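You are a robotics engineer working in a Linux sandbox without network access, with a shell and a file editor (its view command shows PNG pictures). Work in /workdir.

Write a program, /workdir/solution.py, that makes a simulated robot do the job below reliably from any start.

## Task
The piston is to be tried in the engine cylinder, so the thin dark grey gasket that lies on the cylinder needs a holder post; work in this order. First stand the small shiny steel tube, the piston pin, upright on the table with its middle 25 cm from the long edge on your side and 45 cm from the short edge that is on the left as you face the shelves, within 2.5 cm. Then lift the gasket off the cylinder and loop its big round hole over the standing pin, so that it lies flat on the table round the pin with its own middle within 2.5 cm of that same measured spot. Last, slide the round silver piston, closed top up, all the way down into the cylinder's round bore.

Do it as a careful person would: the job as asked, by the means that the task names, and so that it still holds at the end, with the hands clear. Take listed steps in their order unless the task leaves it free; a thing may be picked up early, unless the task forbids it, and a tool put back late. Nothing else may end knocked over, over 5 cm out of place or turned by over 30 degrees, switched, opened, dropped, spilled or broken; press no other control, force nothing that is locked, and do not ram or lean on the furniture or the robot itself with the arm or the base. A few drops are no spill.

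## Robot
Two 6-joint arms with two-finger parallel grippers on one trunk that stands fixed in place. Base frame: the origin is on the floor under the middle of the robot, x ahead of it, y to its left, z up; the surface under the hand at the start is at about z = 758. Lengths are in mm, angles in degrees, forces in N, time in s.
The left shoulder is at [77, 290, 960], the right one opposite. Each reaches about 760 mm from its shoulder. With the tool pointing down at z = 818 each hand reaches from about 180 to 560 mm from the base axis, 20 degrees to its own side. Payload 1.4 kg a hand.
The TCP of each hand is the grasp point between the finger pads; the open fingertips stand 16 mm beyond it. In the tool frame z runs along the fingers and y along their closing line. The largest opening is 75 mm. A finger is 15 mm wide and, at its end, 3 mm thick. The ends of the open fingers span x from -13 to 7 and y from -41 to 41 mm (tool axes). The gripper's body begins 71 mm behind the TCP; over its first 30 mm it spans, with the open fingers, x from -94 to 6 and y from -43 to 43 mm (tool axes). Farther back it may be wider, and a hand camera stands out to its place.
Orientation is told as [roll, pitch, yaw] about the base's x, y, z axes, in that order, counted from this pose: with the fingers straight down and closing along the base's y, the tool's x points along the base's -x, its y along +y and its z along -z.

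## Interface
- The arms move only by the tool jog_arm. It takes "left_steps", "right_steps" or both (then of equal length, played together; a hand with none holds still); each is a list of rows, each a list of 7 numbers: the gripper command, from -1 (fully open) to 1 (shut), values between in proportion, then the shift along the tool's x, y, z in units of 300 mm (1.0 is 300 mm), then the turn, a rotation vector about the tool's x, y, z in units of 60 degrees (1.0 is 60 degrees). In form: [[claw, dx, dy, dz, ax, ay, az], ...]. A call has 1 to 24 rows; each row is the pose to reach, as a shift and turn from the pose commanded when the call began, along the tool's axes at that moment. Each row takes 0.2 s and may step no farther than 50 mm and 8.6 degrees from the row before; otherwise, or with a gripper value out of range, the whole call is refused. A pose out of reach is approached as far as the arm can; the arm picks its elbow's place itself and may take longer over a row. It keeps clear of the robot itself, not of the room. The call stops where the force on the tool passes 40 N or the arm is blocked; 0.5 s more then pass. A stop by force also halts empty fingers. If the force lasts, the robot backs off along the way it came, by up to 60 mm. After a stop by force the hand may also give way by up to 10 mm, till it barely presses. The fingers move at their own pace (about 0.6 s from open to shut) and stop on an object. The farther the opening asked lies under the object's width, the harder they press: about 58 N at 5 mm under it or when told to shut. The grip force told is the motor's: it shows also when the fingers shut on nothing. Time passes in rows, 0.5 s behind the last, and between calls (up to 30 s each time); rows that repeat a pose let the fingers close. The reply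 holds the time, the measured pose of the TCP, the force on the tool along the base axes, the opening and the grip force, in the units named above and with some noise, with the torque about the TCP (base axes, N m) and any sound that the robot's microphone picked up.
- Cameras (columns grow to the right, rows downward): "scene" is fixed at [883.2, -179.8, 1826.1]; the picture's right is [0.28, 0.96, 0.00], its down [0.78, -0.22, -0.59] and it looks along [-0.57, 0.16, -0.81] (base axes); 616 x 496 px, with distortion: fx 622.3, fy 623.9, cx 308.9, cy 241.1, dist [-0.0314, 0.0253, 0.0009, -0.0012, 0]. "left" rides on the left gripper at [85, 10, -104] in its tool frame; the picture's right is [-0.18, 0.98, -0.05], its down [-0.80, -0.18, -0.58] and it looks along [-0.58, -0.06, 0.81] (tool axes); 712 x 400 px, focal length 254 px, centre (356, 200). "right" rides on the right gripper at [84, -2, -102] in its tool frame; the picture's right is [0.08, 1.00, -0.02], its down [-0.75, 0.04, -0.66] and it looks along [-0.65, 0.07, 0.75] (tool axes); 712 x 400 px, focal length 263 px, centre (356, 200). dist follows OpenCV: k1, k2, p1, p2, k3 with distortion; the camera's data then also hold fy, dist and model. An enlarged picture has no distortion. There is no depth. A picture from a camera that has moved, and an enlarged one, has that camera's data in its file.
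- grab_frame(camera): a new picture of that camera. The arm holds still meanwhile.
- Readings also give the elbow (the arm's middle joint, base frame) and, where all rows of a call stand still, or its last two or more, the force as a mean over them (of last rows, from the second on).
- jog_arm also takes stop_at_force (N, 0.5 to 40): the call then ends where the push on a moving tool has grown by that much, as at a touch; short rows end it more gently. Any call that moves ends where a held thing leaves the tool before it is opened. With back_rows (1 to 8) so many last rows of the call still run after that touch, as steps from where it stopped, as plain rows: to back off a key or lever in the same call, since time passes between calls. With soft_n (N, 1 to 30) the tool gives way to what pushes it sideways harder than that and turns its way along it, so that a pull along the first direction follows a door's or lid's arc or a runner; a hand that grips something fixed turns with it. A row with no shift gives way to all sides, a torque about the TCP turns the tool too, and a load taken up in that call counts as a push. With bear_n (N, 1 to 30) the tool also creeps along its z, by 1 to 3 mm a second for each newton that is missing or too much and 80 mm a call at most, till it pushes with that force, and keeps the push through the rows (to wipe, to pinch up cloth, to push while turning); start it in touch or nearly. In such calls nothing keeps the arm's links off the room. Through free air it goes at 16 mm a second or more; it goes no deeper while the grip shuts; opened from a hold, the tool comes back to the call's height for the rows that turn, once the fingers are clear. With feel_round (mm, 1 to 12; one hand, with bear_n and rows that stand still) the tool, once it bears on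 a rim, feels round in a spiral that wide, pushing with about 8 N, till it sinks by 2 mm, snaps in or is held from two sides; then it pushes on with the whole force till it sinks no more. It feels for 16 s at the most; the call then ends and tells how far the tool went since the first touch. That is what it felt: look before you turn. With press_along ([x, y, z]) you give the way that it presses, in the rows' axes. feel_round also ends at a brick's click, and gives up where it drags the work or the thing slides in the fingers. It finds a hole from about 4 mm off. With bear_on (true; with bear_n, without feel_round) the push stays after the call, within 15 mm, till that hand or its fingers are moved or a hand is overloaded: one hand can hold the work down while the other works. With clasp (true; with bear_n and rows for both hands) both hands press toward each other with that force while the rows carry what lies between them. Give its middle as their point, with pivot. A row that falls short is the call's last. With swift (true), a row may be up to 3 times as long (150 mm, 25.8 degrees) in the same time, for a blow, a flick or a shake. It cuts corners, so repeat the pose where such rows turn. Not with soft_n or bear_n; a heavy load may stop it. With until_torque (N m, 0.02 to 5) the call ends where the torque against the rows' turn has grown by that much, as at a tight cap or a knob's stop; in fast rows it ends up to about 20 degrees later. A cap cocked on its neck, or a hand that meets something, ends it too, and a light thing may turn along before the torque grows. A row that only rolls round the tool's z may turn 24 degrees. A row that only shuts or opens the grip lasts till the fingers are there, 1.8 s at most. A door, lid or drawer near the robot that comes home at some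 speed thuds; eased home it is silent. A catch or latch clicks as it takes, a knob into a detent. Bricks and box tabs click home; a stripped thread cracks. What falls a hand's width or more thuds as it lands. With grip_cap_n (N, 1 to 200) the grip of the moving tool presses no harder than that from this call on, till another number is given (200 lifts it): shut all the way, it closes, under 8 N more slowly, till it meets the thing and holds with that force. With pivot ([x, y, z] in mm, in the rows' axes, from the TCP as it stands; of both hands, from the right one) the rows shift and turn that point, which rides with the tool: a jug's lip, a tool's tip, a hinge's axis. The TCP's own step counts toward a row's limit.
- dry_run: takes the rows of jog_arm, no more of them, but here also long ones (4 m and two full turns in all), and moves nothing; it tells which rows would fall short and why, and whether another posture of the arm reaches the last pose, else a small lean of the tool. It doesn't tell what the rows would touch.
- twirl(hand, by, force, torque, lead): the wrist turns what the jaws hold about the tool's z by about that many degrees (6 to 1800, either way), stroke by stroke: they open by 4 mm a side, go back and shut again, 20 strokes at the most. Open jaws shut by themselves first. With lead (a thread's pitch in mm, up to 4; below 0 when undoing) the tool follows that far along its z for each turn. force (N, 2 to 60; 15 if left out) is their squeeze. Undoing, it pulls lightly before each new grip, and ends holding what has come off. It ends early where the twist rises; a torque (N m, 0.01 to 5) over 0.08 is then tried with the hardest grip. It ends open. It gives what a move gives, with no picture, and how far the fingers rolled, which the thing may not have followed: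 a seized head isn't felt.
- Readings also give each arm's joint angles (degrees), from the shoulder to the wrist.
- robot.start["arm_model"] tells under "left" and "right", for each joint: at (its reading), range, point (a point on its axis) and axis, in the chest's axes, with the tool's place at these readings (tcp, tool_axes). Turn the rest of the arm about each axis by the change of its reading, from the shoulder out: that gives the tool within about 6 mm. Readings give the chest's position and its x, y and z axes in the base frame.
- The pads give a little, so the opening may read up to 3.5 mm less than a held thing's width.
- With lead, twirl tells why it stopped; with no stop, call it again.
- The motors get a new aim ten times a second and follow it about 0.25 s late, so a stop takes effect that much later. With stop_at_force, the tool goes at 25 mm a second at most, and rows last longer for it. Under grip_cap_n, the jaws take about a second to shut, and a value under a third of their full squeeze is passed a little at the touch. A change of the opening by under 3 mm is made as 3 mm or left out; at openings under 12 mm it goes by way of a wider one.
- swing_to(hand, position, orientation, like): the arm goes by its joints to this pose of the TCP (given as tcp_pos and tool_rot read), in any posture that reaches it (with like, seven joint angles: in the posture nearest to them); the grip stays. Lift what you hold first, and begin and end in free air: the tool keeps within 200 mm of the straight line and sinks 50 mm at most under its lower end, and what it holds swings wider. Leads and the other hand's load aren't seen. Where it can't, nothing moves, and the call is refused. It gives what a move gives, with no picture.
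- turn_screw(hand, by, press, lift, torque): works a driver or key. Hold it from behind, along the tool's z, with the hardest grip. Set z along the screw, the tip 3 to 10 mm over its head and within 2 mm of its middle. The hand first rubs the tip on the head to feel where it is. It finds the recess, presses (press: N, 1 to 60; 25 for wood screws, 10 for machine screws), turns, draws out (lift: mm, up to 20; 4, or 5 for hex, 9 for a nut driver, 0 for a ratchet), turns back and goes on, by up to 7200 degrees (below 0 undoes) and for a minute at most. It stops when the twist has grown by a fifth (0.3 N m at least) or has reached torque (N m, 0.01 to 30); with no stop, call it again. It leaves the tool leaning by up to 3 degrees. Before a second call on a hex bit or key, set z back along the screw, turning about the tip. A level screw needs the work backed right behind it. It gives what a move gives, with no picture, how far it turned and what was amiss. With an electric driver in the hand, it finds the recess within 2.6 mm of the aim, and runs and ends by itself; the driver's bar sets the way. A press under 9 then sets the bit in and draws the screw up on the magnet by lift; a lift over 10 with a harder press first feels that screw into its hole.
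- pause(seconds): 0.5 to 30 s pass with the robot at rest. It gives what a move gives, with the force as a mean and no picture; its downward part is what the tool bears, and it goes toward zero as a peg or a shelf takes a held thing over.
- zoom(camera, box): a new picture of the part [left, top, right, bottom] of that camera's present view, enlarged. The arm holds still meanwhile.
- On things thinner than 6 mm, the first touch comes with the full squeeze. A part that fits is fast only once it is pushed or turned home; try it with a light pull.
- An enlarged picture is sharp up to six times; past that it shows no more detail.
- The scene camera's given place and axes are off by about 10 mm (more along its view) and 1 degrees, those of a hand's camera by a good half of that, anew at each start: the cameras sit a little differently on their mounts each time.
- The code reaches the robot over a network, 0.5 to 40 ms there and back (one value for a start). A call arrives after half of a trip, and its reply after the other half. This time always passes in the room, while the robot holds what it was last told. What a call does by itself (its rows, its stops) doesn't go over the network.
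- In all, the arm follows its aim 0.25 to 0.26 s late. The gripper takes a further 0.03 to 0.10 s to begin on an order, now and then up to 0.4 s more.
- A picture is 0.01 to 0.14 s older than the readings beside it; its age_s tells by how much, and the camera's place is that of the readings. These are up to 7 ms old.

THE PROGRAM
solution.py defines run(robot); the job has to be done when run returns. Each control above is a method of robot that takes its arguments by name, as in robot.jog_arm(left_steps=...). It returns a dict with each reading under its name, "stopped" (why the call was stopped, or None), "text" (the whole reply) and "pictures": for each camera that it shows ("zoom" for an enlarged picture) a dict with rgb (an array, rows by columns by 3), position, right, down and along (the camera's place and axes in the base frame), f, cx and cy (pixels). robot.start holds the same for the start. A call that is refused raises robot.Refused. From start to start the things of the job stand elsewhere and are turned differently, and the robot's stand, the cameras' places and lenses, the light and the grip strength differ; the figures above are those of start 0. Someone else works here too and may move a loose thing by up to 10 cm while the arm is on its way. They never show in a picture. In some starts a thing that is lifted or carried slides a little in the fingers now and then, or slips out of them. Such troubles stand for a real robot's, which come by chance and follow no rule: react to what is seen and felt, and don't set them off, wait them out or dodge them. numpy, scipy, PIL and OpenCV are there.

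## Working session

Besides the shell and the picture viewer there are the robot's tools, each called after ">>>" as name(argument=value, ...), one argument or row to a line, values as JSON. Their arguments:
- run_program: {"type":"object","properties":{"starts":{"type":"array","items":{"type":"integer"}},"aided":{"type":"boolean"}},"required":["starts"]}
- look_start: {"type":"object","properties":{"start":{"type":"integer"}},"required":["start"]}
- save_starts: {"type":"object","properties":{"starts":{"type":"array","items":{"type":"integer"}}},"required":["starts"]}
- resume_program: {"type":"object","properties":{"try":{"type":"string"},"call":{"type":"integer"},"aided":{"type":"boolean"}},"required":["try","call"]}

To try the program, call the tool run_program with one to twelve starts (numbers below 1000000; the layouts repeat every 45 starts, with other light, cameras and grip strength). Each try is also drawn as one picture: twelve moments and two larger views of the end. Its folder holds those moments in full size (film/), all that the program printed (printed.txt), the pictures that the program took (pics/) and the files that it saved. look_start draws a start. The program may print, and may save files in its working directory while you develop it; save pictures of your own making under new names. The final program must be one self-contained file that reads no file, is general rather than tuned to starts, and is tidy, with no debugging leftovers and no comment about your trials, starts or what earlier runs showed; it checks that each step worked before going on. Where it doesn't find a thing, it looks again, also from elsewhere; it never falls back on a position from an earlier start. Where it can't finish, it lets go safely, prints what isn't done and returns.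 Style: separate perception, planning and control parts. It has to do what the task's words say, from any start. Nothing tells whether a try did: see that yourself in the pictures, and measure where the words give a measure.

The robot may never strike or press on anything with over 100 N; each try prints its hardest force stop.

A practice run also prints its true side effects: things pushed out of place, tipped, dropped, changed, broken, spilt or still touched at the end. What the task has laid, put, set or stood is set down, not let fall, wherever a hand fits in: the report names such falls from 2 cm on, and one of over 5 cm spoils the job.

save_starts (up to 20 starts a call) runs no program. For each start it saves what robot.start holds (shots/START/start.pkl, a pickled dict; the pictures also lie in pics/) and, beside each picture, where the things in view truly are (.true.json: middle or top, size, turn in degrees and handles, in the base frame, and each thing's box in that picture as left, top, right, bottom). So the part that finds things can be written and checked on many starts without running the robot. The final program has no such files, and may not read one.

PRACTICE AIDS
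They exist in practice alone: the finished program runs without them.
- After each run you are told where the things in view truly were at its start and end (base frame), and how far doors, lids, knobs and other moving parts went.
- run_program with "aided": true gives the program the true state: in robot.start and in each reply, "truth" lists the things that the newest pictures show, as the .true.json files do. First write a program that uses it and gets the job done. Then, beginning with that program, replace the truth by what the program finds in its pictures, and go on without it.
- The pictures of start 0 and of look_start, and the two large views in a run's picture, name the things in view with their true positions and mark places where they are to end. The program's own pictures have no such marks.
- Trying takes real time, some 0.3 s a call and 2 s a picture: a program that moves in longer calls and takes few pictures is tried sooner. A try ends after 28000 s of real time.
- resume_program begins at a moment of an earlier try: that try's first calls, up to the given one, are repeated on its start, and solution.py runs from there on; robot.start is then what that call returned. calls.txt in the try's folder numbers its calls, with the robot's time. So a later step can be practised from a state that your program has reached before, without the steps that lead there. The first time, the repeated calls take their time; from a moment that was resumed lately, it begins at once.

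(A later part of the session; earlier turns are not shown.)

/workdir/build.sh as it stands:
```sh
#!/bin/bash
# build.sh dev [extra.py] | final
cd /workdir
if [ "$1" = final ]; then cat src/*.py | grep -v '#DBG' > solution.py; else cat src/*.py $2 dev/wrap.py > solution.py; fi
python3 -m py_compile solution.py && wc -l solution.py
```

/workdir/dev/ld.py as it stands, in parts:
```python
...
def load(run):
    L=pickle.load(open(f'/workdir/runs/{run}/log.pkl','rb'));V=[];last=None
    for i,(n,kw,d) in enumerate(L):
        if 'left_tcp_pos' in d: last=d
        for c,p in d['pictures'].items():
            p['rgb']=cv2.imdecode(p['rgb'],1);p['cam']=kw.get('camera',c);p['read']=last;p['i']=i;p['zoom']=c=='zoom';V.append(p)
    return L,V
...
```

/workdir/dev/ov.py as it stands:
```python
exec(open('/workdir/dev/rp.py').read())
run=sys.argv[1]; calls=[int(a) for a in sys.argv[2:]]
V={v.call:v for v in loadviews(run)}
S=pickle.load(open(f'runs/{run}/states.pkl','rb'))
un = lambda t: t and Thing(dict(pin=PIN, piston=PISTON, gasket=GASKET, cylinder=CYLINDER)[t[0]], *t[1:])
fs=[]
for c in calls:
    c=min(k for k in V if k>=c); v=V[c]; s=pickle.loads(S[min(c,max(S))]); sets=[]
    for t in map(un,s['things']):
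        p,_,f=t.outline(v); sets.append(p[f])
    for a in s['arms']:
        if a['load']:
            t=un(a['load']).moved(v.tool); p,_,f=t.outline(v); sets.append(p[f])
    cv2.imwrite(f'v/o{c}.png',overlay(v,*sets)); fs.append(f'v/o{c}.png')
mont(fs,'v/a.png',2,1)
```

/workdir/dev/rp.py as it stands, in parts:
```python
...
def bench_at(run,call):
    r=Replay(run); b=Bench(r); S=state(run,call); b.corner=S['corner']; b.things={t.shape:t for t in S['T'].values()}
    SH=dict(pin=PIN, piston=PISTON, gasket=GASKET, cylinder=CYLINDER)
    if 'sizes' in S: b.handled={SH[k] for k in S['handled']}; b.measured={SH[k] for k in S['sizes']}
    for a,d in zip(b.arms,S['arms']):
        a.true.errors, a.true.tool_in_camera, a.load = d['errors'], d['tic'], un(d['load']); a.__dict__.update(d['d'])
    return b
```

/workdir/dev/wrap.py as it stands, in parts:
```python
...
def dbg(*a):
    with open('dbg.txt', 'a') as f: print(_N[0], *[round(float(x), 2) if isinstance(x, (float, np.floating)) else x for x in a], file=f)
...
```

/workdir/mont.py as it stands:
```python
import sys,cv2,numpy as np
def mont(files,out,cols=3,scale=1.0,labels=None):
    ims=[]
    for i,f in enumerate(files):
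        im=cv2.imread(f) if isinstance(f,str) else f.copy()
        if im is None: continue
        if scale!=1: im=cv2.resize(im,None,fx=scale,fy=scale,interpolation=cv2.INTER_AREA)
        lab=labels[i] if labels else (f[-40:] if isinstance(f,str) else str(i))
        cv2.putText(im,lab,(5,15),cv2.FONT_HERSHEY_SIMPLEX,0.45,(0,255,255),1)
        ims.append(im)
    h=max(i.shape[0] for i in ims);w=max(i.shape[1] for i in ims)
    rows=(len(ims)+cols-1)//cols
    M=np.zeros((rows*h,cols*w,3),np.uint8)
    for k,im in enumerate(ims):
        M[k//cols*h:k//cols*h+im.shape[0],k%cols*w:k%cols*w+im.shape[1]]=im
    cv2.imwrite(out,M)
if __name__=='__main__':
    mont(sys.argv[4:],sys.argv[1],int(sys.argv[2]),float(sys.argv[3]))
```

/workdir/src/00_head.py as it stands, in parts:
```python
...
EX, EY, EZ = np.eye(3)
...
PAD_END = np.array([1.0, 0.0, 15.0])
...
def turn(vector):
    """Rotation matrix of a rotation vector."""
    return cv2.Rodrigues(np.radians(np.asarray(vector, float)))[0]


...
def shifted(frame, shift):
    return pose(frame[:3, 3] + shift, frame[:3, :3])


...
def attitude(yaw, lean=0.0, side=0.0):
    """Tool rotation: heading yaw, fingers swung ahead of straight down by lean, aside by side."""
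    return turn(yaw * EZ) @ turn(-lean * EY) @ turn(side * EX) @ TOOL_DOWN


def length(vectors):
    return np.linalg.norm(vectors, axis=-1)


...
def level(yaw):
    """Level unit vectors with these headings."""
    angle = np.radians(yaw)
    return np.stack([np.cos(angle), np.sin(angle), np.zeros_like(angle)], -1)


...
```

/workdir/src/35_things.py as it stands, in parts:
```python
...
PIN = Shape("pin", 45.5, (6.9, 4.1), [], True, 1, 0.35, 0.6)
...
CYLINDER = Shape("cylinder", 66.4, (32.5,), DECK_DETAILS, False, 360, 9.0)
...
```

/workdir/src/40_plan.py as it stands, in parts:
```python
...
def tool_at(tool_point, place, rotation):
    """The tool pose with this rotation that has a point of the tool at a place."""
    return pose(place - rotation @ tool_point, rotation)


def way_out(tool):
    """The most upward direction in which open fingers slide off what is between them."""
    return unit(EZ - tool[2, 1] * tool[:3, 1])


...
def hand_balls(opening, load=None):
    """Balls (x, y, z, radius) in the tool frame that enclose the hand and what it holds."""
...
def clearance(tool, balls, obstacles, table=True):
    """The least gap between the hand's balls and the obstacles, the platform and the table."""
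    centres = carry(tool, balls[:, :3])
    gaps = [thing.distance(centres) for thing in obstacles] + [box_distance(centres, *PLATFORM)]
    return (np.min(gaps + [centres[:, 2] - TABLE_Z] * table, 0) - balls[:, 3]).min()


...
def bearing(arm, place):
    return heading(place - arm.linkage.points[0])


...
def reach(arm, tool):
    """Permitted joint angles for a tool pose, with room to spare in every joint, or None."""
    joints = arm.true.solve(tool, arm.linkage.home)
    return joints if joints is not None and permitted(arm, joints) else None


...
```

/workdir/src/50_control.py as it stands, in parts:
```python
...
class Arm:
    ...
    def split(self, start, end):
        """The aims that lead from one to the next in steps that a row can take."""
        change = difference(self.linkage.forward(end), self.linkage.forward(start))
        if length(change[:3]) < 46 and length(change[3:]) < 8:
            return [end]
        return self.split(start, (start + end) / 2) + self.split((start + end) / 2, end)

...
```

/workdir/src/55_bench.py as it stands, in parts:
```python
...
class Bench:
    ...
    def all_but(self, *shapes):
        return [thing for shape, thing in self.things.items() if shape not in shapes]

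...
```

>>> run_program(
  starts=[35,40,41],
  aided=true,
)

```text
start 35: the program ran to its end; ended at 638 s after 303 calls; force stops 0; side effects: none; picture: runs/056_start35/film.png
truly, at the start (base frame, mm): wrist pin middle [478.0, 117.0, 778.0], turned 85.0 degrees; folding table top top [582.0, -355.0, 754.0], turned -95.0 degrees; steel head gasket middle [352.0, -163.0, 829.0], turned -95.0 degrees; piston middle [205.0, -111.0, 775.0], turned 25.0 degrees; engine cylinder middle [353.0, -152.0, 791.0], turned -95.0 degrees; cylinder stud middle [595.0, 440.0, 758.0], turned -92.0 degrees; cylinder stud middle [598.0, 478.0, 758.0], turned -96.0 degrees; cylinder stud middle [602.0, 457.0, 758.0], turned -94.0 degrees; cylinder stud middle [606.0, 496.0, 758.0], turned -98.0 degrees; short socket middle [505.0, -512.0, 768.0], turned -54.0 degrees; head nut middle [600.0, -70.0, 758.0], turned -126.0 degrees; parts cleaner can middle [611.0, -482.0, 844.0], turned -20.0 degrees; head nut middle [575.0, -24.0, 758.0], turned -55.0 degrees; steel rule middle [513.0, -532.0, 755.0], turned 177.0 degrees; spark plug middle [661.0, 263.0, 837.0], turned -7.0 degrees; head nut middle [625.0, -28.0, 758.0], turned -13.0 degrees
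truly, at the end (base frame, mm): wrist pin middle [416.0, 118.0, 778.0], turned 81.0 degrees; folding table top top [582.0, -355.0, 754.0], turned -95.0 degrees; steel head gasket middle [415.0, 115.0, 754.0], turned -117.0 degrees; piston middle [205.0, -111.0, 775.0], turned 25.0 degrees; short socket middle [505.0, -512.0, 768.0], turned -54.0 degrees; can lid middle [611.0, -482.0, 936.0], turned -20.0 degrees; steel rule middle [513.0, -532.0, 755.0], turned 177.0 degrees; engine cylinder middle [353.0, -152.0, 791.0], turned -95.0 degrees; small torque wrench setting grip middle [440.0, -730.0, 770.0], turned to 0.0 degrees (shut 0.0, open 270.0); small ratchet middle [552.0, -577.0, 763.0], turned -166.0 degrees; parts cleaner can middle [611.0, -482.0, 844.0], turned -20.0 degrees; taper punch middle [546.0, -657.0, 761.0], turned 111.0 degrees
truly, parts that move: small torque wrench setting grip turns from 0 (shut) to 270 (open) degrees: 0 at the start, 0 to 0 on the way, 0 at the end
Setback: the piston is not where it was.
Setback: the piston is not where it was.
Setback: the piston is not where it was.
Setback: the piston is not where it was.
Setback: the piston is not where it was.
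Not done: slide the piston into the bore.

start 40: the program ran to its end; ended at 199 s after 90 calls; force stops 0; side effects: none; picture: runs/056_start40/film.png
truly, at the start (base frame, mm): wrist pin middle [687.0, -102.0, 781.0], turned 129.0 degrees; steel head gasket middle [591.0, -171.0, 830.0], turned -93.0 degrees; piston middle [476.0, -272.0, 778.0], turned 163.0 degrees; engine cylinder middle [591.0, -159.0, 794.0], turned -93.0 degrees; short socket middle [582.0, -447.0, 772.0], turned -138.0 degrees; can lid middle [695.0, -470.0, 941.0], turned -18.0 degrees
truly, at the end (base frame, mm): wrist pin middle [687.0, -102.0, 781.0], turned 129.0 degrees; folding table top top [661.0, -344.0, 758.0], turned -93.0 degrees; steel head gasket middle [591.0, -171.0, 830.0], turned -93.0 degrees; piston middle [476.0, -272.0, 778.0], turned 163.0 degrees; cylinder bore top [592.0, -156.0, 759.0], turned -105.0 degrees; short socket middle [582.0, -447.0, 772.0], turned -138.0 degrees; steel rule middle [580.0, -545.0, 759.0], turned -160.0 degrees
Setback: no arm can move the pin.
Setback: no arm can move the pin.
Setback: no arm can move the pin.
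Setback: no arm can move the pin.
Setback: no arm can move the pin.
Not done: stand the pin on the spot; loop the gasket over the pin; slide the piston into the bore.

start 41: the program ran to its end; ended at 212 s after 90 calls; force stops 0; side effects: none; picture: runs/056_start41/film.png
truly, at the start (base frame, mm): wrist pin middle [764.0, -98.0, 787.0], turned -176.0 degrees; folding table top top [599.0, -402.0, 765.0], turned -96.0 degrees; steel head gasket middle [565.0, -228.0, 840.0], turned -96.0 degrees; piston middle [376.0, -235.0, 786.0], turned 18.0 degrees; engine cylinder middle [567.0, -216.0, 802.0], turned -96.0 degrees; short socket middle [497.0, -540.0, 779.0], turned -88.0 degrees; can lid middle [625.0, -530.0, 947.0], turned -21.0 degrees; parts cleaner can middle [625.0, -530.0, 855.0], turned -21.0 degrees
truly, at the end (base frame, mm): 
Setback: no arm can move the pin.
Setback: no arm can move the pin.
Setback: no arm can move the pin.
Setback: no arm can move the pin.
Setback: no arm can move the pin.
Not done: stand the pin on the spot; loop the gasket over the pin; slide the piston into the bore.
```

```bash
cd /workdir && grep -E "MEASURE piston|GLANCE piston|PLAN piston" runs/056_start35/dbg.txt | head -8; grep -E "fingers|MEASURE" runs/056_start4[01]/dbg.txt | cut -c1-170| awk 'NR<4||(NR>7&&NR<11)'; c=$(grep "GLANCE piston" runs/056_start35/dbg.txt | head -1 | cut -d' ' -f1); m=$(grep "MEASURE piston" runs/056_start35/dbg.txt | head -1 | cut -d' ' -f1); python3 dev/ov.py 056_start35 $m $c; cat dev/plan.py; cat dev/grid.py
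```

```text
146 MEASURE piston [ 203.05 -112.43  800.47] [-0.76 -0.19 -1.34] 24.94 1.11 0.97 0.91 tilted 0.04 0.97
152 PLAN piston right room 1.0 lean -0.0 swing -40.0 0.0
155 GLANCE piston [ 204.04 -112.83  799.98] [ 0.99 -0.4  -0.49] 114.42 0.45
181 MEASURE piston [ 202.8  -112.8   800.92] [-0.25 -0.37 -0.89] 114.85 1.11 0.96 0.89 tilted 0.12 0.96
187 PLAN piston right room 1.0 lean -0.0 swing -40.0 0.0
190 GLANCE piston [ 203.32 -112.92  800.91] [ 0.52 -0.12 -0.  ] 114.99 0.45
216 MEASURE piston [ 203.08 -112.55  801.02] [ 0.27  0.25 -0.79] 114.83 1.11 0.97 0.86 tilted 0.17 0.97
222 PLAN piston right room 1.0 lean -0.0 swing -40.0 0.0
runs/056_start40/dbg.txt:0 fingers [-4.12 -0.93  2.71  0.23  0.29 -0.19] [1.]
runs/056_start40/dbg.txt:0 fingers [-2.67 -2.55  2.35 -0.16 -0.07  0.02] [0.99]
runs/056_start40/dbg.txt:49 MEASURE pin [ 687.4  -104.22  803.72] [ 1.63  1.39 -3.12] -0.01 1.07 0.81 0.97 tilted 0.48 0.81
runs/056_start41/dbg.txt:0 fingers [ -3.09 -10.55   6.33  -0.45  -0.04   0.14] [0.97]
runs/056_start41/dbg.txt:0 fingers [-2.54 -0.45  2.33 -0.44 -0.12  0.24] [1.]
runs/056_start41/dbg.txt:49 MEASURE pin [763.7  -99.35 804.1 ] [ 0.32 -0.34 -1.36] 0.01 1.09 0.98 0.96 tilted 0.66 0.9
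__name__='x'
exec(open('/workdir/dev/lay.py').read())
def dbg(*a):
    if a[0]=='PLAN': print('  ',*[round(float(x), 2) if isinstance(x, (float, np.floating)) else x for x in a[1:]],end=' |')
for n in map(int,sys.argv[1:]):
    arms,T=layout(n)
    try: cyl,gas,pin,pis,spot=world(T)
    except KeyError: print(n,'no truth'); continue
    t0=time.time(); print(n,end='')
    try:
        others=[cyl,gas,pis]
        _,g,pin2=best_transfer('pin',transfers(pin,pin_grips(arms,pin),upright_at([spot],others),others))
        others=[cyl,pin2,pis]; targets=upright_at([spot],others,-11)
        def options(walls,way):
            slid=gas.moved(pose(way)); return transfers(slid,gasket_grips(arms,slid,walls),targets,others,70)
        def merit(walls,way):
            room,choice=easiest(options(walls,way)); return room and 300+50*room-angle_between(choice[1].tool[:3,2],-EZ)-length(way)
        wall=max((180,135,-135),key=lambda w:merit([w],overhang(gas,cyl,w))); way=overhang(gas,cyl,wall); print(wall,round(length(way)),end='')
        best_transfer('slide',transfers(gas,sliding_touches(arms,gas,way,cyl.at(GASKET_MIDDLE)),lambda *_:[gas.moved(pose(way))],others,25))
        _,g,gas2=best_transfer('gasket',options([wall],way))
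        target=replace(pis,frame=pose(cyl.top+(pis.height-8)*EZ))
        _,g,_=best_transfer('piston',transfers(pis,piston_grips(arms,pis),lambda grip,_:turned(grip,target,cyl.top),[cyl,gas2,pin2],26))
        print(' depth',round(-carry(g.tool,PAD_END)[2]),end='')
    except Setback as e: print(e,end='')
    print(' %.0fs'%(time.time()-t0))
__name__='x'
exec(open('/workdir/dev/lay.py').read())
def dbg(*a): pass
for n in map(int,sys.argv[1:]):
    arms,T=layout(n); cyl,gas,pin,pis,spot=world(T); print(n,cyl.top.round())
    for x in (180,195,210,230):
        s=f'{x}: '
        for y in (-300,-220,-140,-60,20,100):
            p=replace(pis,frame=pose((x,y,pis.top[2]),turn(40*EZ)))
            try:
                for sw in (35,-35): viewpoint(arms,p.top,[cyl,p],sw)
                target=replace(p,frame=pose(cyl.top+(pis.height-8)*EZ))
                r,(_,g,_)=easiest(transfers(p,piston_grips(arms,p),lambda grip,_:turned(grip,target,cyl.top),[cyl],26))
                a=g.arm; a.joints=reach(a,PARKING[a.hand]); route(a,g.on(p,40),[cyl,p]); a.joints=reach(a,g.on(p,20)); route(a,g.on(_,26),[cyl])
                s+=f"{g.arm.hand[0]}{r:.1f}/{np.degrees(np.arctan2(-g.tool[2,0],-g.tool[2,2])):.0f}/{heading(g.on(p)[:3,1])-90:.0f}  "
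            except (Setback,TypeError) as e: s+=str(e)[:14]+'  '
        print(s,flush=True)
```

View /workdir/v/a.png

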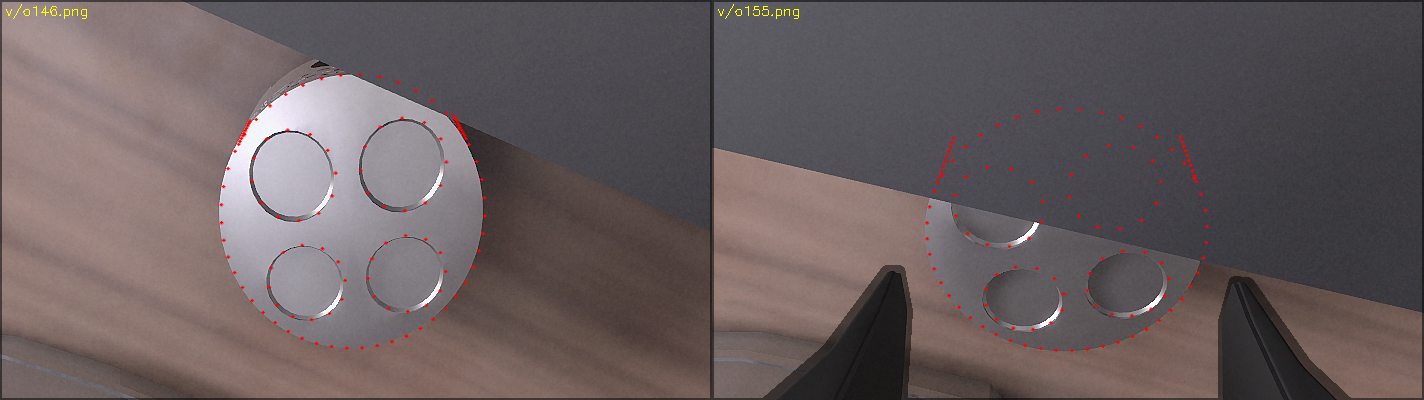

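```bash
cd /workdir && cat dev/lay.py; ls shots | tr '\n' ' '; cat > /tmp/t3.py <<'EOF'
exec(open('/workdir/dev/rp.py').read())
for run in ('056_start40','056_start41'):
    b=bench_at(run,50); pin=b.things[PIN]; others=b.all_but(PIN); cyl=b.things[CYLINDER]
    print(run,pin.top,cyl.top,cyl.yaw,[ (length((pin.top-a.linkage.points[0])[:2]),bearing(a,pin.top)) for a in b.arms]); print(b.arms[1].linkage.low,b.arms[1].linkage.high,b.arms[1].true.errors[:12])
    balls=hand_balls(45); back=balls[balls[:,2]<-20]
    for arm in b.arms:
      for swing in range(-60,61,10):
        s=''
        for depth in (5,10,20):
          for lean in range(20,80):
            tool=tool_at(PAD_END,pin.top-depth*EZ,attitude(bearing(arm,pin.top)+swing,lean))
            j=reach(arm,tool)
            if j is not None:
                s+=f' | d{depth} lean {lean} cyl {clearance(tool,back,others,False):.0f} table {clearance(tool,back,[]):.0f} up {reach(arm,shifted(tool,45*EZ)) is not None}'; break
        if s: print(arm.hand,swing,s)
EOF
python3 /tmp/t3.py
```

```text
exec(open('/workdir/dev/rp.py').read())
class R: pass
def layout(n):
    st=pickle.load(open(f'shots/{n}/start.pkl','rb')); r=R(); r.start=st; T={}
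    for f in glob.glob(f'shots/{n}/pics/*.true.json'):
        d=json.load(open(f))
        for t in (d if isinstance(d,list) else d['things']): T[t['name']]=t
    arms=[Arm(r,h) for h in HANDS]
    for a in arms: p=st['pictures'][a.hand]; a.true.tool_in_camera=find_fingers(View(Station(a.hand,p),p),a.true.stated_mount)
    return arms,T
if __name__=='__main__':
    arms,T=layout(0)
    for k in ('wrist pin','piston','steel head gasket','engine cylinder','cylinder bore','folding table top'): print(T[k])
def world(T):
    c=T['engine cylinder']; T.setdefault('cylinder bore',{'top':np.array(c['centre'])-3.5*level(c['yaw'])}); T.setdefault('steel head gasket',{'size':[135],'yaw':c['yaw']})
    T.setdefault('folding table top',{'top':[660,-280,760],'yaw':-90})
    g,c,p,s,b,tt=(T[k] for k in ('steel head gasket','engine cylinder','wrist pin','piston','cylinder bore','folding table top'))
    sc=c['size'][2]/66.7; sg=g['size'][0]/135; sp=p['size'][2]/45.5
    cyl=Thing(CYLINDER,pose((*b['top'][:2],760+66.7*sc),turn(c['yaw']*EZ)),sc)
    gas=Thing(GASKET,pose(cyl.top+1.2*EZ,turn(g['yaw']*EZ)),sg)
    pin=Thing(PIN,pose((*p['centre'][:2],760+45.5*sp)),sp); pis=Thing(PISTON,pose((*s['centre'][:2],760+38*sc)),sc)
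    spot=carry(pose((*tt['top'][:2],760),turn(tt['yaw']*EZ)),(-460,-210,0))
    return cyl,gas,pin,pis,spot
0 1 10 11 12 13 14 15 16 17 18 19 2 20 21 22 23 24 25 26 27 28 29 3 4 5 6 7 8 9 056_start40 [ 687.4  -104.22  803.72] [ 590.6  -159.41  830.14] -93.0584562753633 [(np.float64(746.311609658971), np.float64(-32.80333989961025)), (np.float64(657.1129173026811), np.float64(17.324790389198288))]
[-145.  -85.   22.  -85.    5. -115.] [170. 115. 172.  85. 175. 115.] [-1.05 -3.21 -4.19 -0.08 -0.79 -0.18 -0.18 -0.66 -0.09 -0.05 -0.98  0.83]
left -20  | d5 lean 73 cyl 1 table -21 up True | d10 lean 73 cyl 1 table -26 up True | d20 lean 73 cyl 1 table -36 up True
left -10  | d5 lean 68 cyl 4 table -7 up True | d10 lean 68 cyl 0 table -12 up True | d20 lean 68 cyl -6 table -22 up True
left 0  | d5 lean 67 cyl -6 table -4 up True | d10 lean 67 cyl -6 table -9 up True | d20 lean 67 cyl -6 table -19 up True
left 10  | d5 lean 68 cyl -14 table -7 up True | d10 lean 68 cyl -17 table -12 up True | d20 lean 68 cyl -20 table -22 up True
left 20  | d5 lean 72 cyl -18 table -18 up True | d10 lean 73 cyl -23 table -26 up True | d20 lean 73 cyl -31 table -36 up True
right -50  | d5 lean 60 cyl -5 table 16 up False | d10 lean 60 cyl -8 table 11 up False | d20 lean 60 cyl -8 table 1 up False
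right -40  | d5 lean 51 cyl -3 table 42 up False | d10 lean 50 cyl -7 table 40 up False | d20 lean 50 cyl -11 table 30 up False
right -30  | d5 lean 45 cyl -1 table 59 up False | d10 lean 45 cyl -3 table 54 up False | d20 lean 45 cyl -9 table 44 up False
right -20  | d5 lean 42 cyl 4 table 64 up False | d10 lean 42 cyl -1 table 59 up False | d20 lean 42 cyl -4 table 49 up False
right -10  | d5 lean 41 cyl 1 table 65 up False | d10 lean 40 cyl -1 table 60 up False | d20 lean 40 cyl -10 table 50 up False
right 0  | d5 lean 40 cyl 2 table 65 up False | d10 lean 40 cyl -3 table 60 up False | d20 lean 40 cyl -13 table 50 up False
right 10  | d5 lean 41 cyl -1 table 65 up False | d10 lean 40 cyl -3 table 60 up False | d20 lean 40 cyl -13 table 50 up False
right 20  | d5 lean 42 cyl -4 table 64 up False | d10 lean 42 cyl -9 table 59 up False | d20 lean 42 cyl -18 table 49 up False
right 30  | d5 lean 45 cyl -12 table 59 up False | d10 lean 45 cyl -16 table 54 up False | d20 lean 45 cyl -26 table 44 up False
right 40  | d5 lean 50 cyl -25 table 45 up False | d10 lean 50 cyl -26 table 40 up False | d20 lean 50 cyl -26 table 30 up False
right 50  | d5 lean 60 cyl -17 table 16 up False | d10 lean 60 cyl -17 table 11 up False | d20 lean 60 cyl -20 table 1 up False
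right 60  | d5 lean 79 cyl -23 table -37 up True | d10 lean 79 cyl -25 table -42 up True | d20 lean 79 cyl -28 table -52 up True
056_start41 [763.7  -99.35 804.1 ] [ 565.89 -213.8   833.11] -96.7256034225223 [(np.float64(809.1213120605319), np.float64(-29.574824090959428)), (np.float64(731.7497060316243), np.float64(15.914712231858893))]
[-145.  -85.   22.  -85.    5. -115.] [170. 115. 172.  85. 175. 115.] [ -0.18  -1.09 -12.31  -0.09  -1.21   0.74  -1.4   -0.09   0.08  -0.9   -1.62   0.13]
right -30  | d5 lean 73 cyl 50 table -20 up True | d10 lean 74 cyl 48 table -28 up True | d20 lean 74 cyl 48 table -38 up True
right -20  | d5 lean 66 cyl 24 table -1 up False | d10 lean 66 cyl 24 table -6 up True | d20 lean 66 cyl 24 table -16 up True
right -10  | d5 lean 63 cyl 1 table 8 up True | d10 lean 62 cyl 1 table 6 up False | d20 lean 63 cyl 1 table -7 up True
right 0  | d5 lean 61 cyl -5 table 14 up False | d10 lean 61 cyl -5 table 9 up False | d20 lean 61 cyl -5 table -1 up False
right 10  | d5 lean 62 cyl -12 table 11 up False | d10 lean 62 cyl -12 table 6 up False | d20 lean 62 cyl -12 table -4 up False
right 20  | d5 lean 66 cyl -13 table -1 up False | d10 lean 66 cyl -13 table -6 up True | d20 lean 66 cyl -13 table -16 up True
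right 30  | d5 lean 73 cyl 8 table -20 up True | d10 lean 73 cyl 10 table -25 up True | d20 lean 74 cyl 1 table -38 up True
```

>>> save_starts(
  starts=[30,31,32,33,34,35,36,37,38,39,40,41,80,85,86,125,130,131,175,176],
)

```text
shots/30: start.pkl, pics/000_scene.true.json, pics/000_right.true.json, pics/000_left.true.json
shots/31: start.pkl, pics/000_scene.true.json, pics/000_right.true.json, pics/000_left.true.json
shots/32: start.pkl, pics/000_scene.true.json, pics/000_right.true.json, pics/000_left.true.json
shots/33: start.pkl, 
shots/34: start.pkl, 
shots/35: start.pkl, pics/000_scene.true.json, pics/000_right.true.json, pics/000_left.true.json
shots/36: start.pkl, pics/000_scene.true.json, pics/000_right.true.json, pics/000_left.true.json
shots/37: start.pkl, pics/000_scene.true.json, pics/000_right.true.json, pics/000_left.true.json
shots/38: start.pkl, pics/000_scene.true.json, pics/000_right.true.json, pics/000_left.true.json
shots/39: start.pkl, pics/000_scene.true.json, pics/000_right.true.json, pics/000_left.true.json
shots/40: start.pkl, pics/000_scene.true.json, pics/000_right.true.json, pics/000_left.true.json
shots/41: start.pkl, pics/000_scene.true.json, pics/000_right.true.json, pics/000_left.true.json
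shots/80: start.pkl, pics/000_scene.true.json, pics/000_right.true.json, pics/000_left.true.json
shots/85: start.pkl, pics/000_scene.true.json, pics/000_right.true.json, pics/000_left.true.json
shots/86: start.pkl, pics/000_scene.true.json, pics/000_right.true.json, pics/000_left.true.json
shots/125: start.pkl, pics/000_scene.true.json, pics/000_right.true.json, pics/000_left.true.json
shots/130: start.pkl, pics/000_scene.true.json, pics/000_right.true.json, pics/000_left.true.json
shots/131: start.pkl, pics/000_scene.true.json, pics/000_right.true.json, pics/000_left.true.json
shots/175: start.pkl, pics/000_scene.true.json, pics/000_right.true.json, pics/000_left.true.json
shots/176: start.pkl, pics/000_scene.true.json, pics/000_right.true.json, pics/000_left.true.json
```

```bash
cd /workdir && cat > dev/lays.py <<'EOF'
import glob,json,re,pickle,collections,numpy as np,sys
R=collections.defaultdict(dict)
def add(n,things):
    for t in things: R[n].setdefault(t['name'],t)
for f in glob.glob('/workdir/shots/*/pics/*.true.json'):
    d=json.load(open(f)); add(int(f.split('/')[3]),d if isinstance(d,list) else d['things'])
for f in glob.glob('/workdir/runs/0[3-9]*/dbg.txt'):
    n=int(f.split('start')[1].split('/')[0])
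    if n in R and len(R[n])>3: continue
    for l in open(f):
        if ' TRUTH ' in l and int(l.split()[0])<50:
            add(n,[dict(name={'st pin':'wrist pin','linder':'engine cylinder'}.get(k,k),centre=v[0]) for k,v in eval(l.split('TRUTH')[1]).items()])
want=[int(a) for a in sys.argv[1:]]
for n in sorted(R,key=lambda n:(n%45,n)):
    if n%45 in want: print(n%45,n,*[np.int32(R[n][k]['centre']) for k in ('wrist pin','engine cylinder','piston') if k in R[n]])
EOF
python3 dev/lays.py 35 40 41 29 4 26
```

```text
4 4 [728  71 777] [ 572 -152  790] [408 -41 775]
4 49 [728  71 777] [ 572 -152  790] [408 -41 775]
4 94 [728  71 777] [ 572 -152  790] [408 -41 775]
4 139 [728  71 777] [ 572 -152  790] [408 -41 775]
26 26 [626  93 788] [574 -25 804] [311 -20 788]
26 71 [626  92 788] [574 -25 804] [311 -20 788]
26 116 [626  92 788] [574 -25 804] [311 -20 788]
29 29 [736  45 774] [ 603 -190  786] [429 -69 771]
29 74 [736  45 774] [ 603 -190  786] [429 -69 771]
29 119 [736  45 774] [ 603 -190  786] [429 -69 771]
35 35 [478 117 778] [ 353 -152  791] [ 205 -111  775]
35 80 [478 117 778] [ 353 -152  791] [ 205 -111  775]
35 125 [478 117 778] [ 353 -152  791] [ 205 -111  775]
40 40 [ 687 -102  781] [ 591 -159  794] [ 476 -272  778]
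40 85 [ 687 -102  781] [ 591 -159  794] [ 476 -272  778]
40 130 [ 687 -101  781] [ 591 -159  794] [ 476 -272  778]
40 175 [ 687 -102  781] [ 591 -159  794] [ 476 -272  778]
41 41 [764 -98 787] [ 567 -216  802] [ 376 -235  786]
41 86 [764 -98 787] [ 567 -216  802] [ 376 -236  786]
41 131 [764 -98 787] [ 567 -216  802] [ 376 -235  786]
41 176 [764 -98 787] [ 567 -216  802] [ 376 -236  786]
```

```bash
cd /workdir && ls runs/055_start41/film/ runs/055_start38/film runs/053_start119/film; python3 - <<'EOF'
import cv2,glob
for f in glob.glob('/workdir/runs/055_start41/film/*')[:2]: print(f,cv2.imread(f).shape)
EOF
```

```text
runs/053_start119/film:
00_0s.png
01_23s.png
02_54s.png
03_72s.png
04_116s.png
05_139s.png
06_176s.png
07_213s.png
08_251s.png
09_302s.png
10_376s.png
11_439s.png

runs/055_start38/film:
00_0s.png
01_22s.png
02_54s.png
03_72s.png
04_127s.png
05_153s.png
06_195s.png
07_230s.png
08_291s.png
09_344s.png
10_430s.png
11_505s.png

runs/055_start41/film/:
00_0s.png
01_14s.png
02_32s.png
03_48s.png
04_60s.png
05_74s.png
06_118s.png
07_140s.png
08_164s.png
09_184s.png
10_206s.png
11_225s.png
/workdir/runs/055_start41/film/01_14s.png (400, 640, 3)
/workdir/runs/055_start41/film/02_32s.png (400, 640, 3)
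```

```bash
cd /workdir && cat > /tmp/t3.py <<'EOF'
exec(open('/workdir/dev/rp.py').read())
for run in ('056_start40','056_start41'):
    b=bench_at(run,50); pin=b.things[PIN]; others=b.all_but(PIN); arm=b.arms[1]; print(run)
    balls=hand_balls(45); back=balls[balls[:,2]<-20]
    for side in (-30,-20,-12,0,12,20,30):
        s=f'{side:4d}'
        for swing in (-105,-85,-60,-40,-30,-20,-10,0,20,40,60,85):
          for lean in range(-20,80):
            yaw=bearing(arm,pin.top)+swing
            tool=tool_at(PAD_END,pin.top-12*EZ,turn(side*level(yaw))@attitude(yaw,lean))
            if reach(arm,tool) is not None and reach(arm,shifted(tool,45*way_out(tool))) is not None:
                s+=f' |{swing}: L{lean} c{clearance(tool,back,others,False):.0f} t{clearance(tool,back,[]):.0f}'; break
        print(s)
EOF
python3 /tmp/t3.py
```

```text
056_start40
 -30 |-40: L75 c-5 t-31 |-30: L65 c-2 t-6 |-20: L56 c3 t16 |-10: L49 c-2 t32 |0: L43 c-9 t35 |20: L32 c3 t40 |40: L25 c4 t42 |60: L18 c-9 t44 |85: L10 c-12 t46
 -20 |-40: L69 c-7 t-17 |-30: L60 c-3 t7 |-20: L52 c2 t28 |-10: L47 c-5 t40 |0: L42 c-9 t43 |20: L36 c-1 t46 |40: L33 c-2 t47 |60: L37 c-11 t45
 -12 |-40: L63 c-7 t-1 |-30: L55 c-5 t22 |-20: L49 c-0 t39 |-10: L45 c-6 t47 |0: L42 c-9 t49 |20: L39 c-5 t50 |40: L40 c-8 t50 |60: L58 c-19 t13
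   0 |-40: L52 c-8 t32 |-30: L47 c-6 t46 |-20: L44 c-3 t55 |-10: L42 c-7 t57 |0: L42 c-11 t57 |20: L44 c-15 t55 |40: L52 c-25 t32 |60: L79 c-25 t-44
  12 |-60: L58 c-2 t13 |-40: L40 c-11 t50 |-30: L38 c-7 t51 |-20: L39 c-4 t50 |-10: L40 c-6 t50 |0: L42 c-13 t49 |20: L49 c-32 t39 |40: L63 c-33 t-1
  20 |-60: L37 c-10 t45 |-40: L32 c-12 t48 |-30: L33 c-7 t47 |-20: L35 c-5 t46 |-10: L38 c-6 t45 |0: L42 c-15 t43 |20: L52 c-42 t28 |40: L69 c-36 t-17
  30 |-105: L-20 c-18 t34 |-85: L8 c-9 t46 |-60: L18 c-13 t44 |-40: L24 c-12 t42 |-30: L28 c-11 t41 |-20: L32 c-7 t40 |-10: L37 c-9 t37 |0: L42 c-20 t35 |20: L56 c-42 t16 |40: L74 c-28 t-28
056_start41
 -30 |-10: L71 c3 t-21 |0: L63 c-7 t-1 |20: L55 c-14 t19 |40: L55 c23 t19
 -20 |-20: L76 c15 t-35 |-10: L68 c1 t-14 |0: L63 c-7 t-1 |20: L58 c-14 t13 |40: L68 c19 t-14
 -12 |-20: L72 c18 t-25 |-10: L66 c0 t-9 |0: L62 c-6 t2 |20: L61 c-14 t5
   0 |-30: L74 c48 t-30 |-20: L66 c24 t-8 |-10: L63 c1 t1 |0: L62 c-5 t4 |20: L66 c-13 t-8
  12 |-30: L66 c48 t-9 |-20: L61 c26 t5 |-10: L61 c2 t5 |0: L62 c-4 t2 |20: L72 c-6 t-25
  20 |-40: L68 c51 t-14 |-30: L60 c45 t7 |-20: L58 c23 t13 |-10: L59 c1 t10 |0: L63 c-1 t-1 |20: L76 c-5 t-35
  30 |-40: L56 c46 t17 |-30: L54 c40 t21 |-20: L55 c18 t19 |-10: L58 c1 t12 |0: L63 c-1 t-1
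```

```bash
cd /workdir && cat dev/resume.py; cat dev/_inj.py | head -30; ls dev; head -60 runs/056_start40/calls.txt | tail -14 | cut -c1-120
```

```text
"""resume.py RUN CALL 'code using job, bench, arm' : builds a solution.py that goes on from there."""
import sys,pickle,base64,os,zlib
run,call,code=sys.argv[1],int(sys.argv[2]),sys.argv[3]
first=sys.argv[4] if len(sys.argv)>4 else run
st=pickle.load(open(f'/workdir/runs/{first}/log.pkl','rb'))[0][2]; st.pop('truth',None)
S=pickle.loads(pickle.load(open(f'/workdir/runs/{run}/states.pkl','rb'))[call])
blob=base64.b64encode(zlib.compress(pickle.dumps((st,S))))
open('/workdir/dev/_res.py','w').write(f'''

def run(robot):
    import pickle, base64, zlib
    global find_fingers
    st, S = pickle.loads(zlib.decompress(base64.b64decode({blob!r})))
    for p in st['pictures'].values(): p['rgb'] = np.zeros((400, 712, 3), np.uint8)
    robot.start = st; find_fingers = lambda *a: None
    job = Job(robot); bench = job.bench; bench.corner = S.get('corner'); SH = dict(pin=PIN, piston=PISTON, gasket=GASKET, cylinder=CYLINDER)
    bench.handled = {{SH[k] for k in S['handled']}}; bench.measured = {{SH[k] for k in S['sizes']}}; handler = job.handler
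    un = lambda t: t and Thing(dict(pin=PIN, piston=PISTON, gasket=GASKET, cylinder=CYLINDER)[t[0]], *t[1:])
    bench.things = {{t.shape: t for t in map(un, S['things'])}}
    for a, d in zip(bench.arms, S['arms']):
        a.true.errors, a.true.tool_in_camera, a.load = d['errors'], d['tic'], un(d['load']); a.__dict__.update(d['d'])
    if {bool(os.environ.get("TOUR"))}: bench.tour()
    else: bench.cameras.survey.add = bench.cameras.survey.polish = lambda *a, **k: None
    arm = min(bench.arms, key=lambda a: a.position[2])
    {code}
''')
os.system('/workdir/build.sh dev dev/_res.py')

_put = Handler.put_down; _done = []
def _inject(self, arm, target):
    key = int(abs(arm.robot.start['left_tcp_pos'][0] * 10))
    if target.shape is (PIN, GASKET, PIN)[key % 3] and not _done:
        _done.append(1); dbg('INJECT', target.shape.name)
        if target.shape is PIN:
            arm.rise(25); arm.move(arm.pose @ pose(rotation=turn((12, 25 if key % 2 else -25, 0))), stray=25)
        else:
            arm.rise(25); arm.move(shifted(arm.pose, (0.5 + 0.2 * (key % 2)) * (target.top - arm.held.top) * [1, 1, 0]), stray=25)
        arm.set_opening(50); arm.set_opening(50); arm.rise(30); arm.set_opening(0)
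        raise Setback('injected drop')
    return _put(self, arm, target)
Handler.put_down = _inject
_inj.py
_probe.py
_res.py
ba.py
base.py
cal_034_start1.pkl
cal_034_start17.pkl
cal_034_start3.pkl
cal_034_start5.pkl
cal_036_start12.pkl
cal_036_start19.pkl
cal_037_start20.pkl
cal_037_start22.pkl
cal_037_start23.pkl
cal_037_start25.pkl
cal_037_start26.pkl
cal_037_start50.pkl
calfit.py
cyl.py
deck.py
drop.py
e1.py
e2.py
e3.py
e4.py
e5.py
e6.py
e7.py
e8.py
e9.py
ends.py
ent.py
ev.sh
exp0.txt
exp1.txt
exp2.txt
fall.py
fr.py
free.py
gauge.py
gedge.py
gh.py
grid.py
hexp.py
hold.py
hset.pkl
hset.py
lay.py
lays.py
ld.py
lg.sh
mem.py
ov.py
peg.py
pfit.py
ph.py
plan.py
pred.py
res.py
resume.py
rp.py
same.py
short.py
sub.py
sup.py
t.py
t2.py
var.py
wrap.py
47 116.1 s jog_arm
48 116.1 s grab_frame
49 117.1 s zoom
50 121.8 s jog_arm
51 123.0 s jog_arm
52 125.3 s jog_arm
53 128.2 s jog_arm
54 128.2 s grab_frame
55 129.2 s zoom
56 132.1 s jog_arm
57 132.1 s grab_frame
58 133.1 s zoom
59 137.8 s jog_arm
60 138.9 s jog_arm
```

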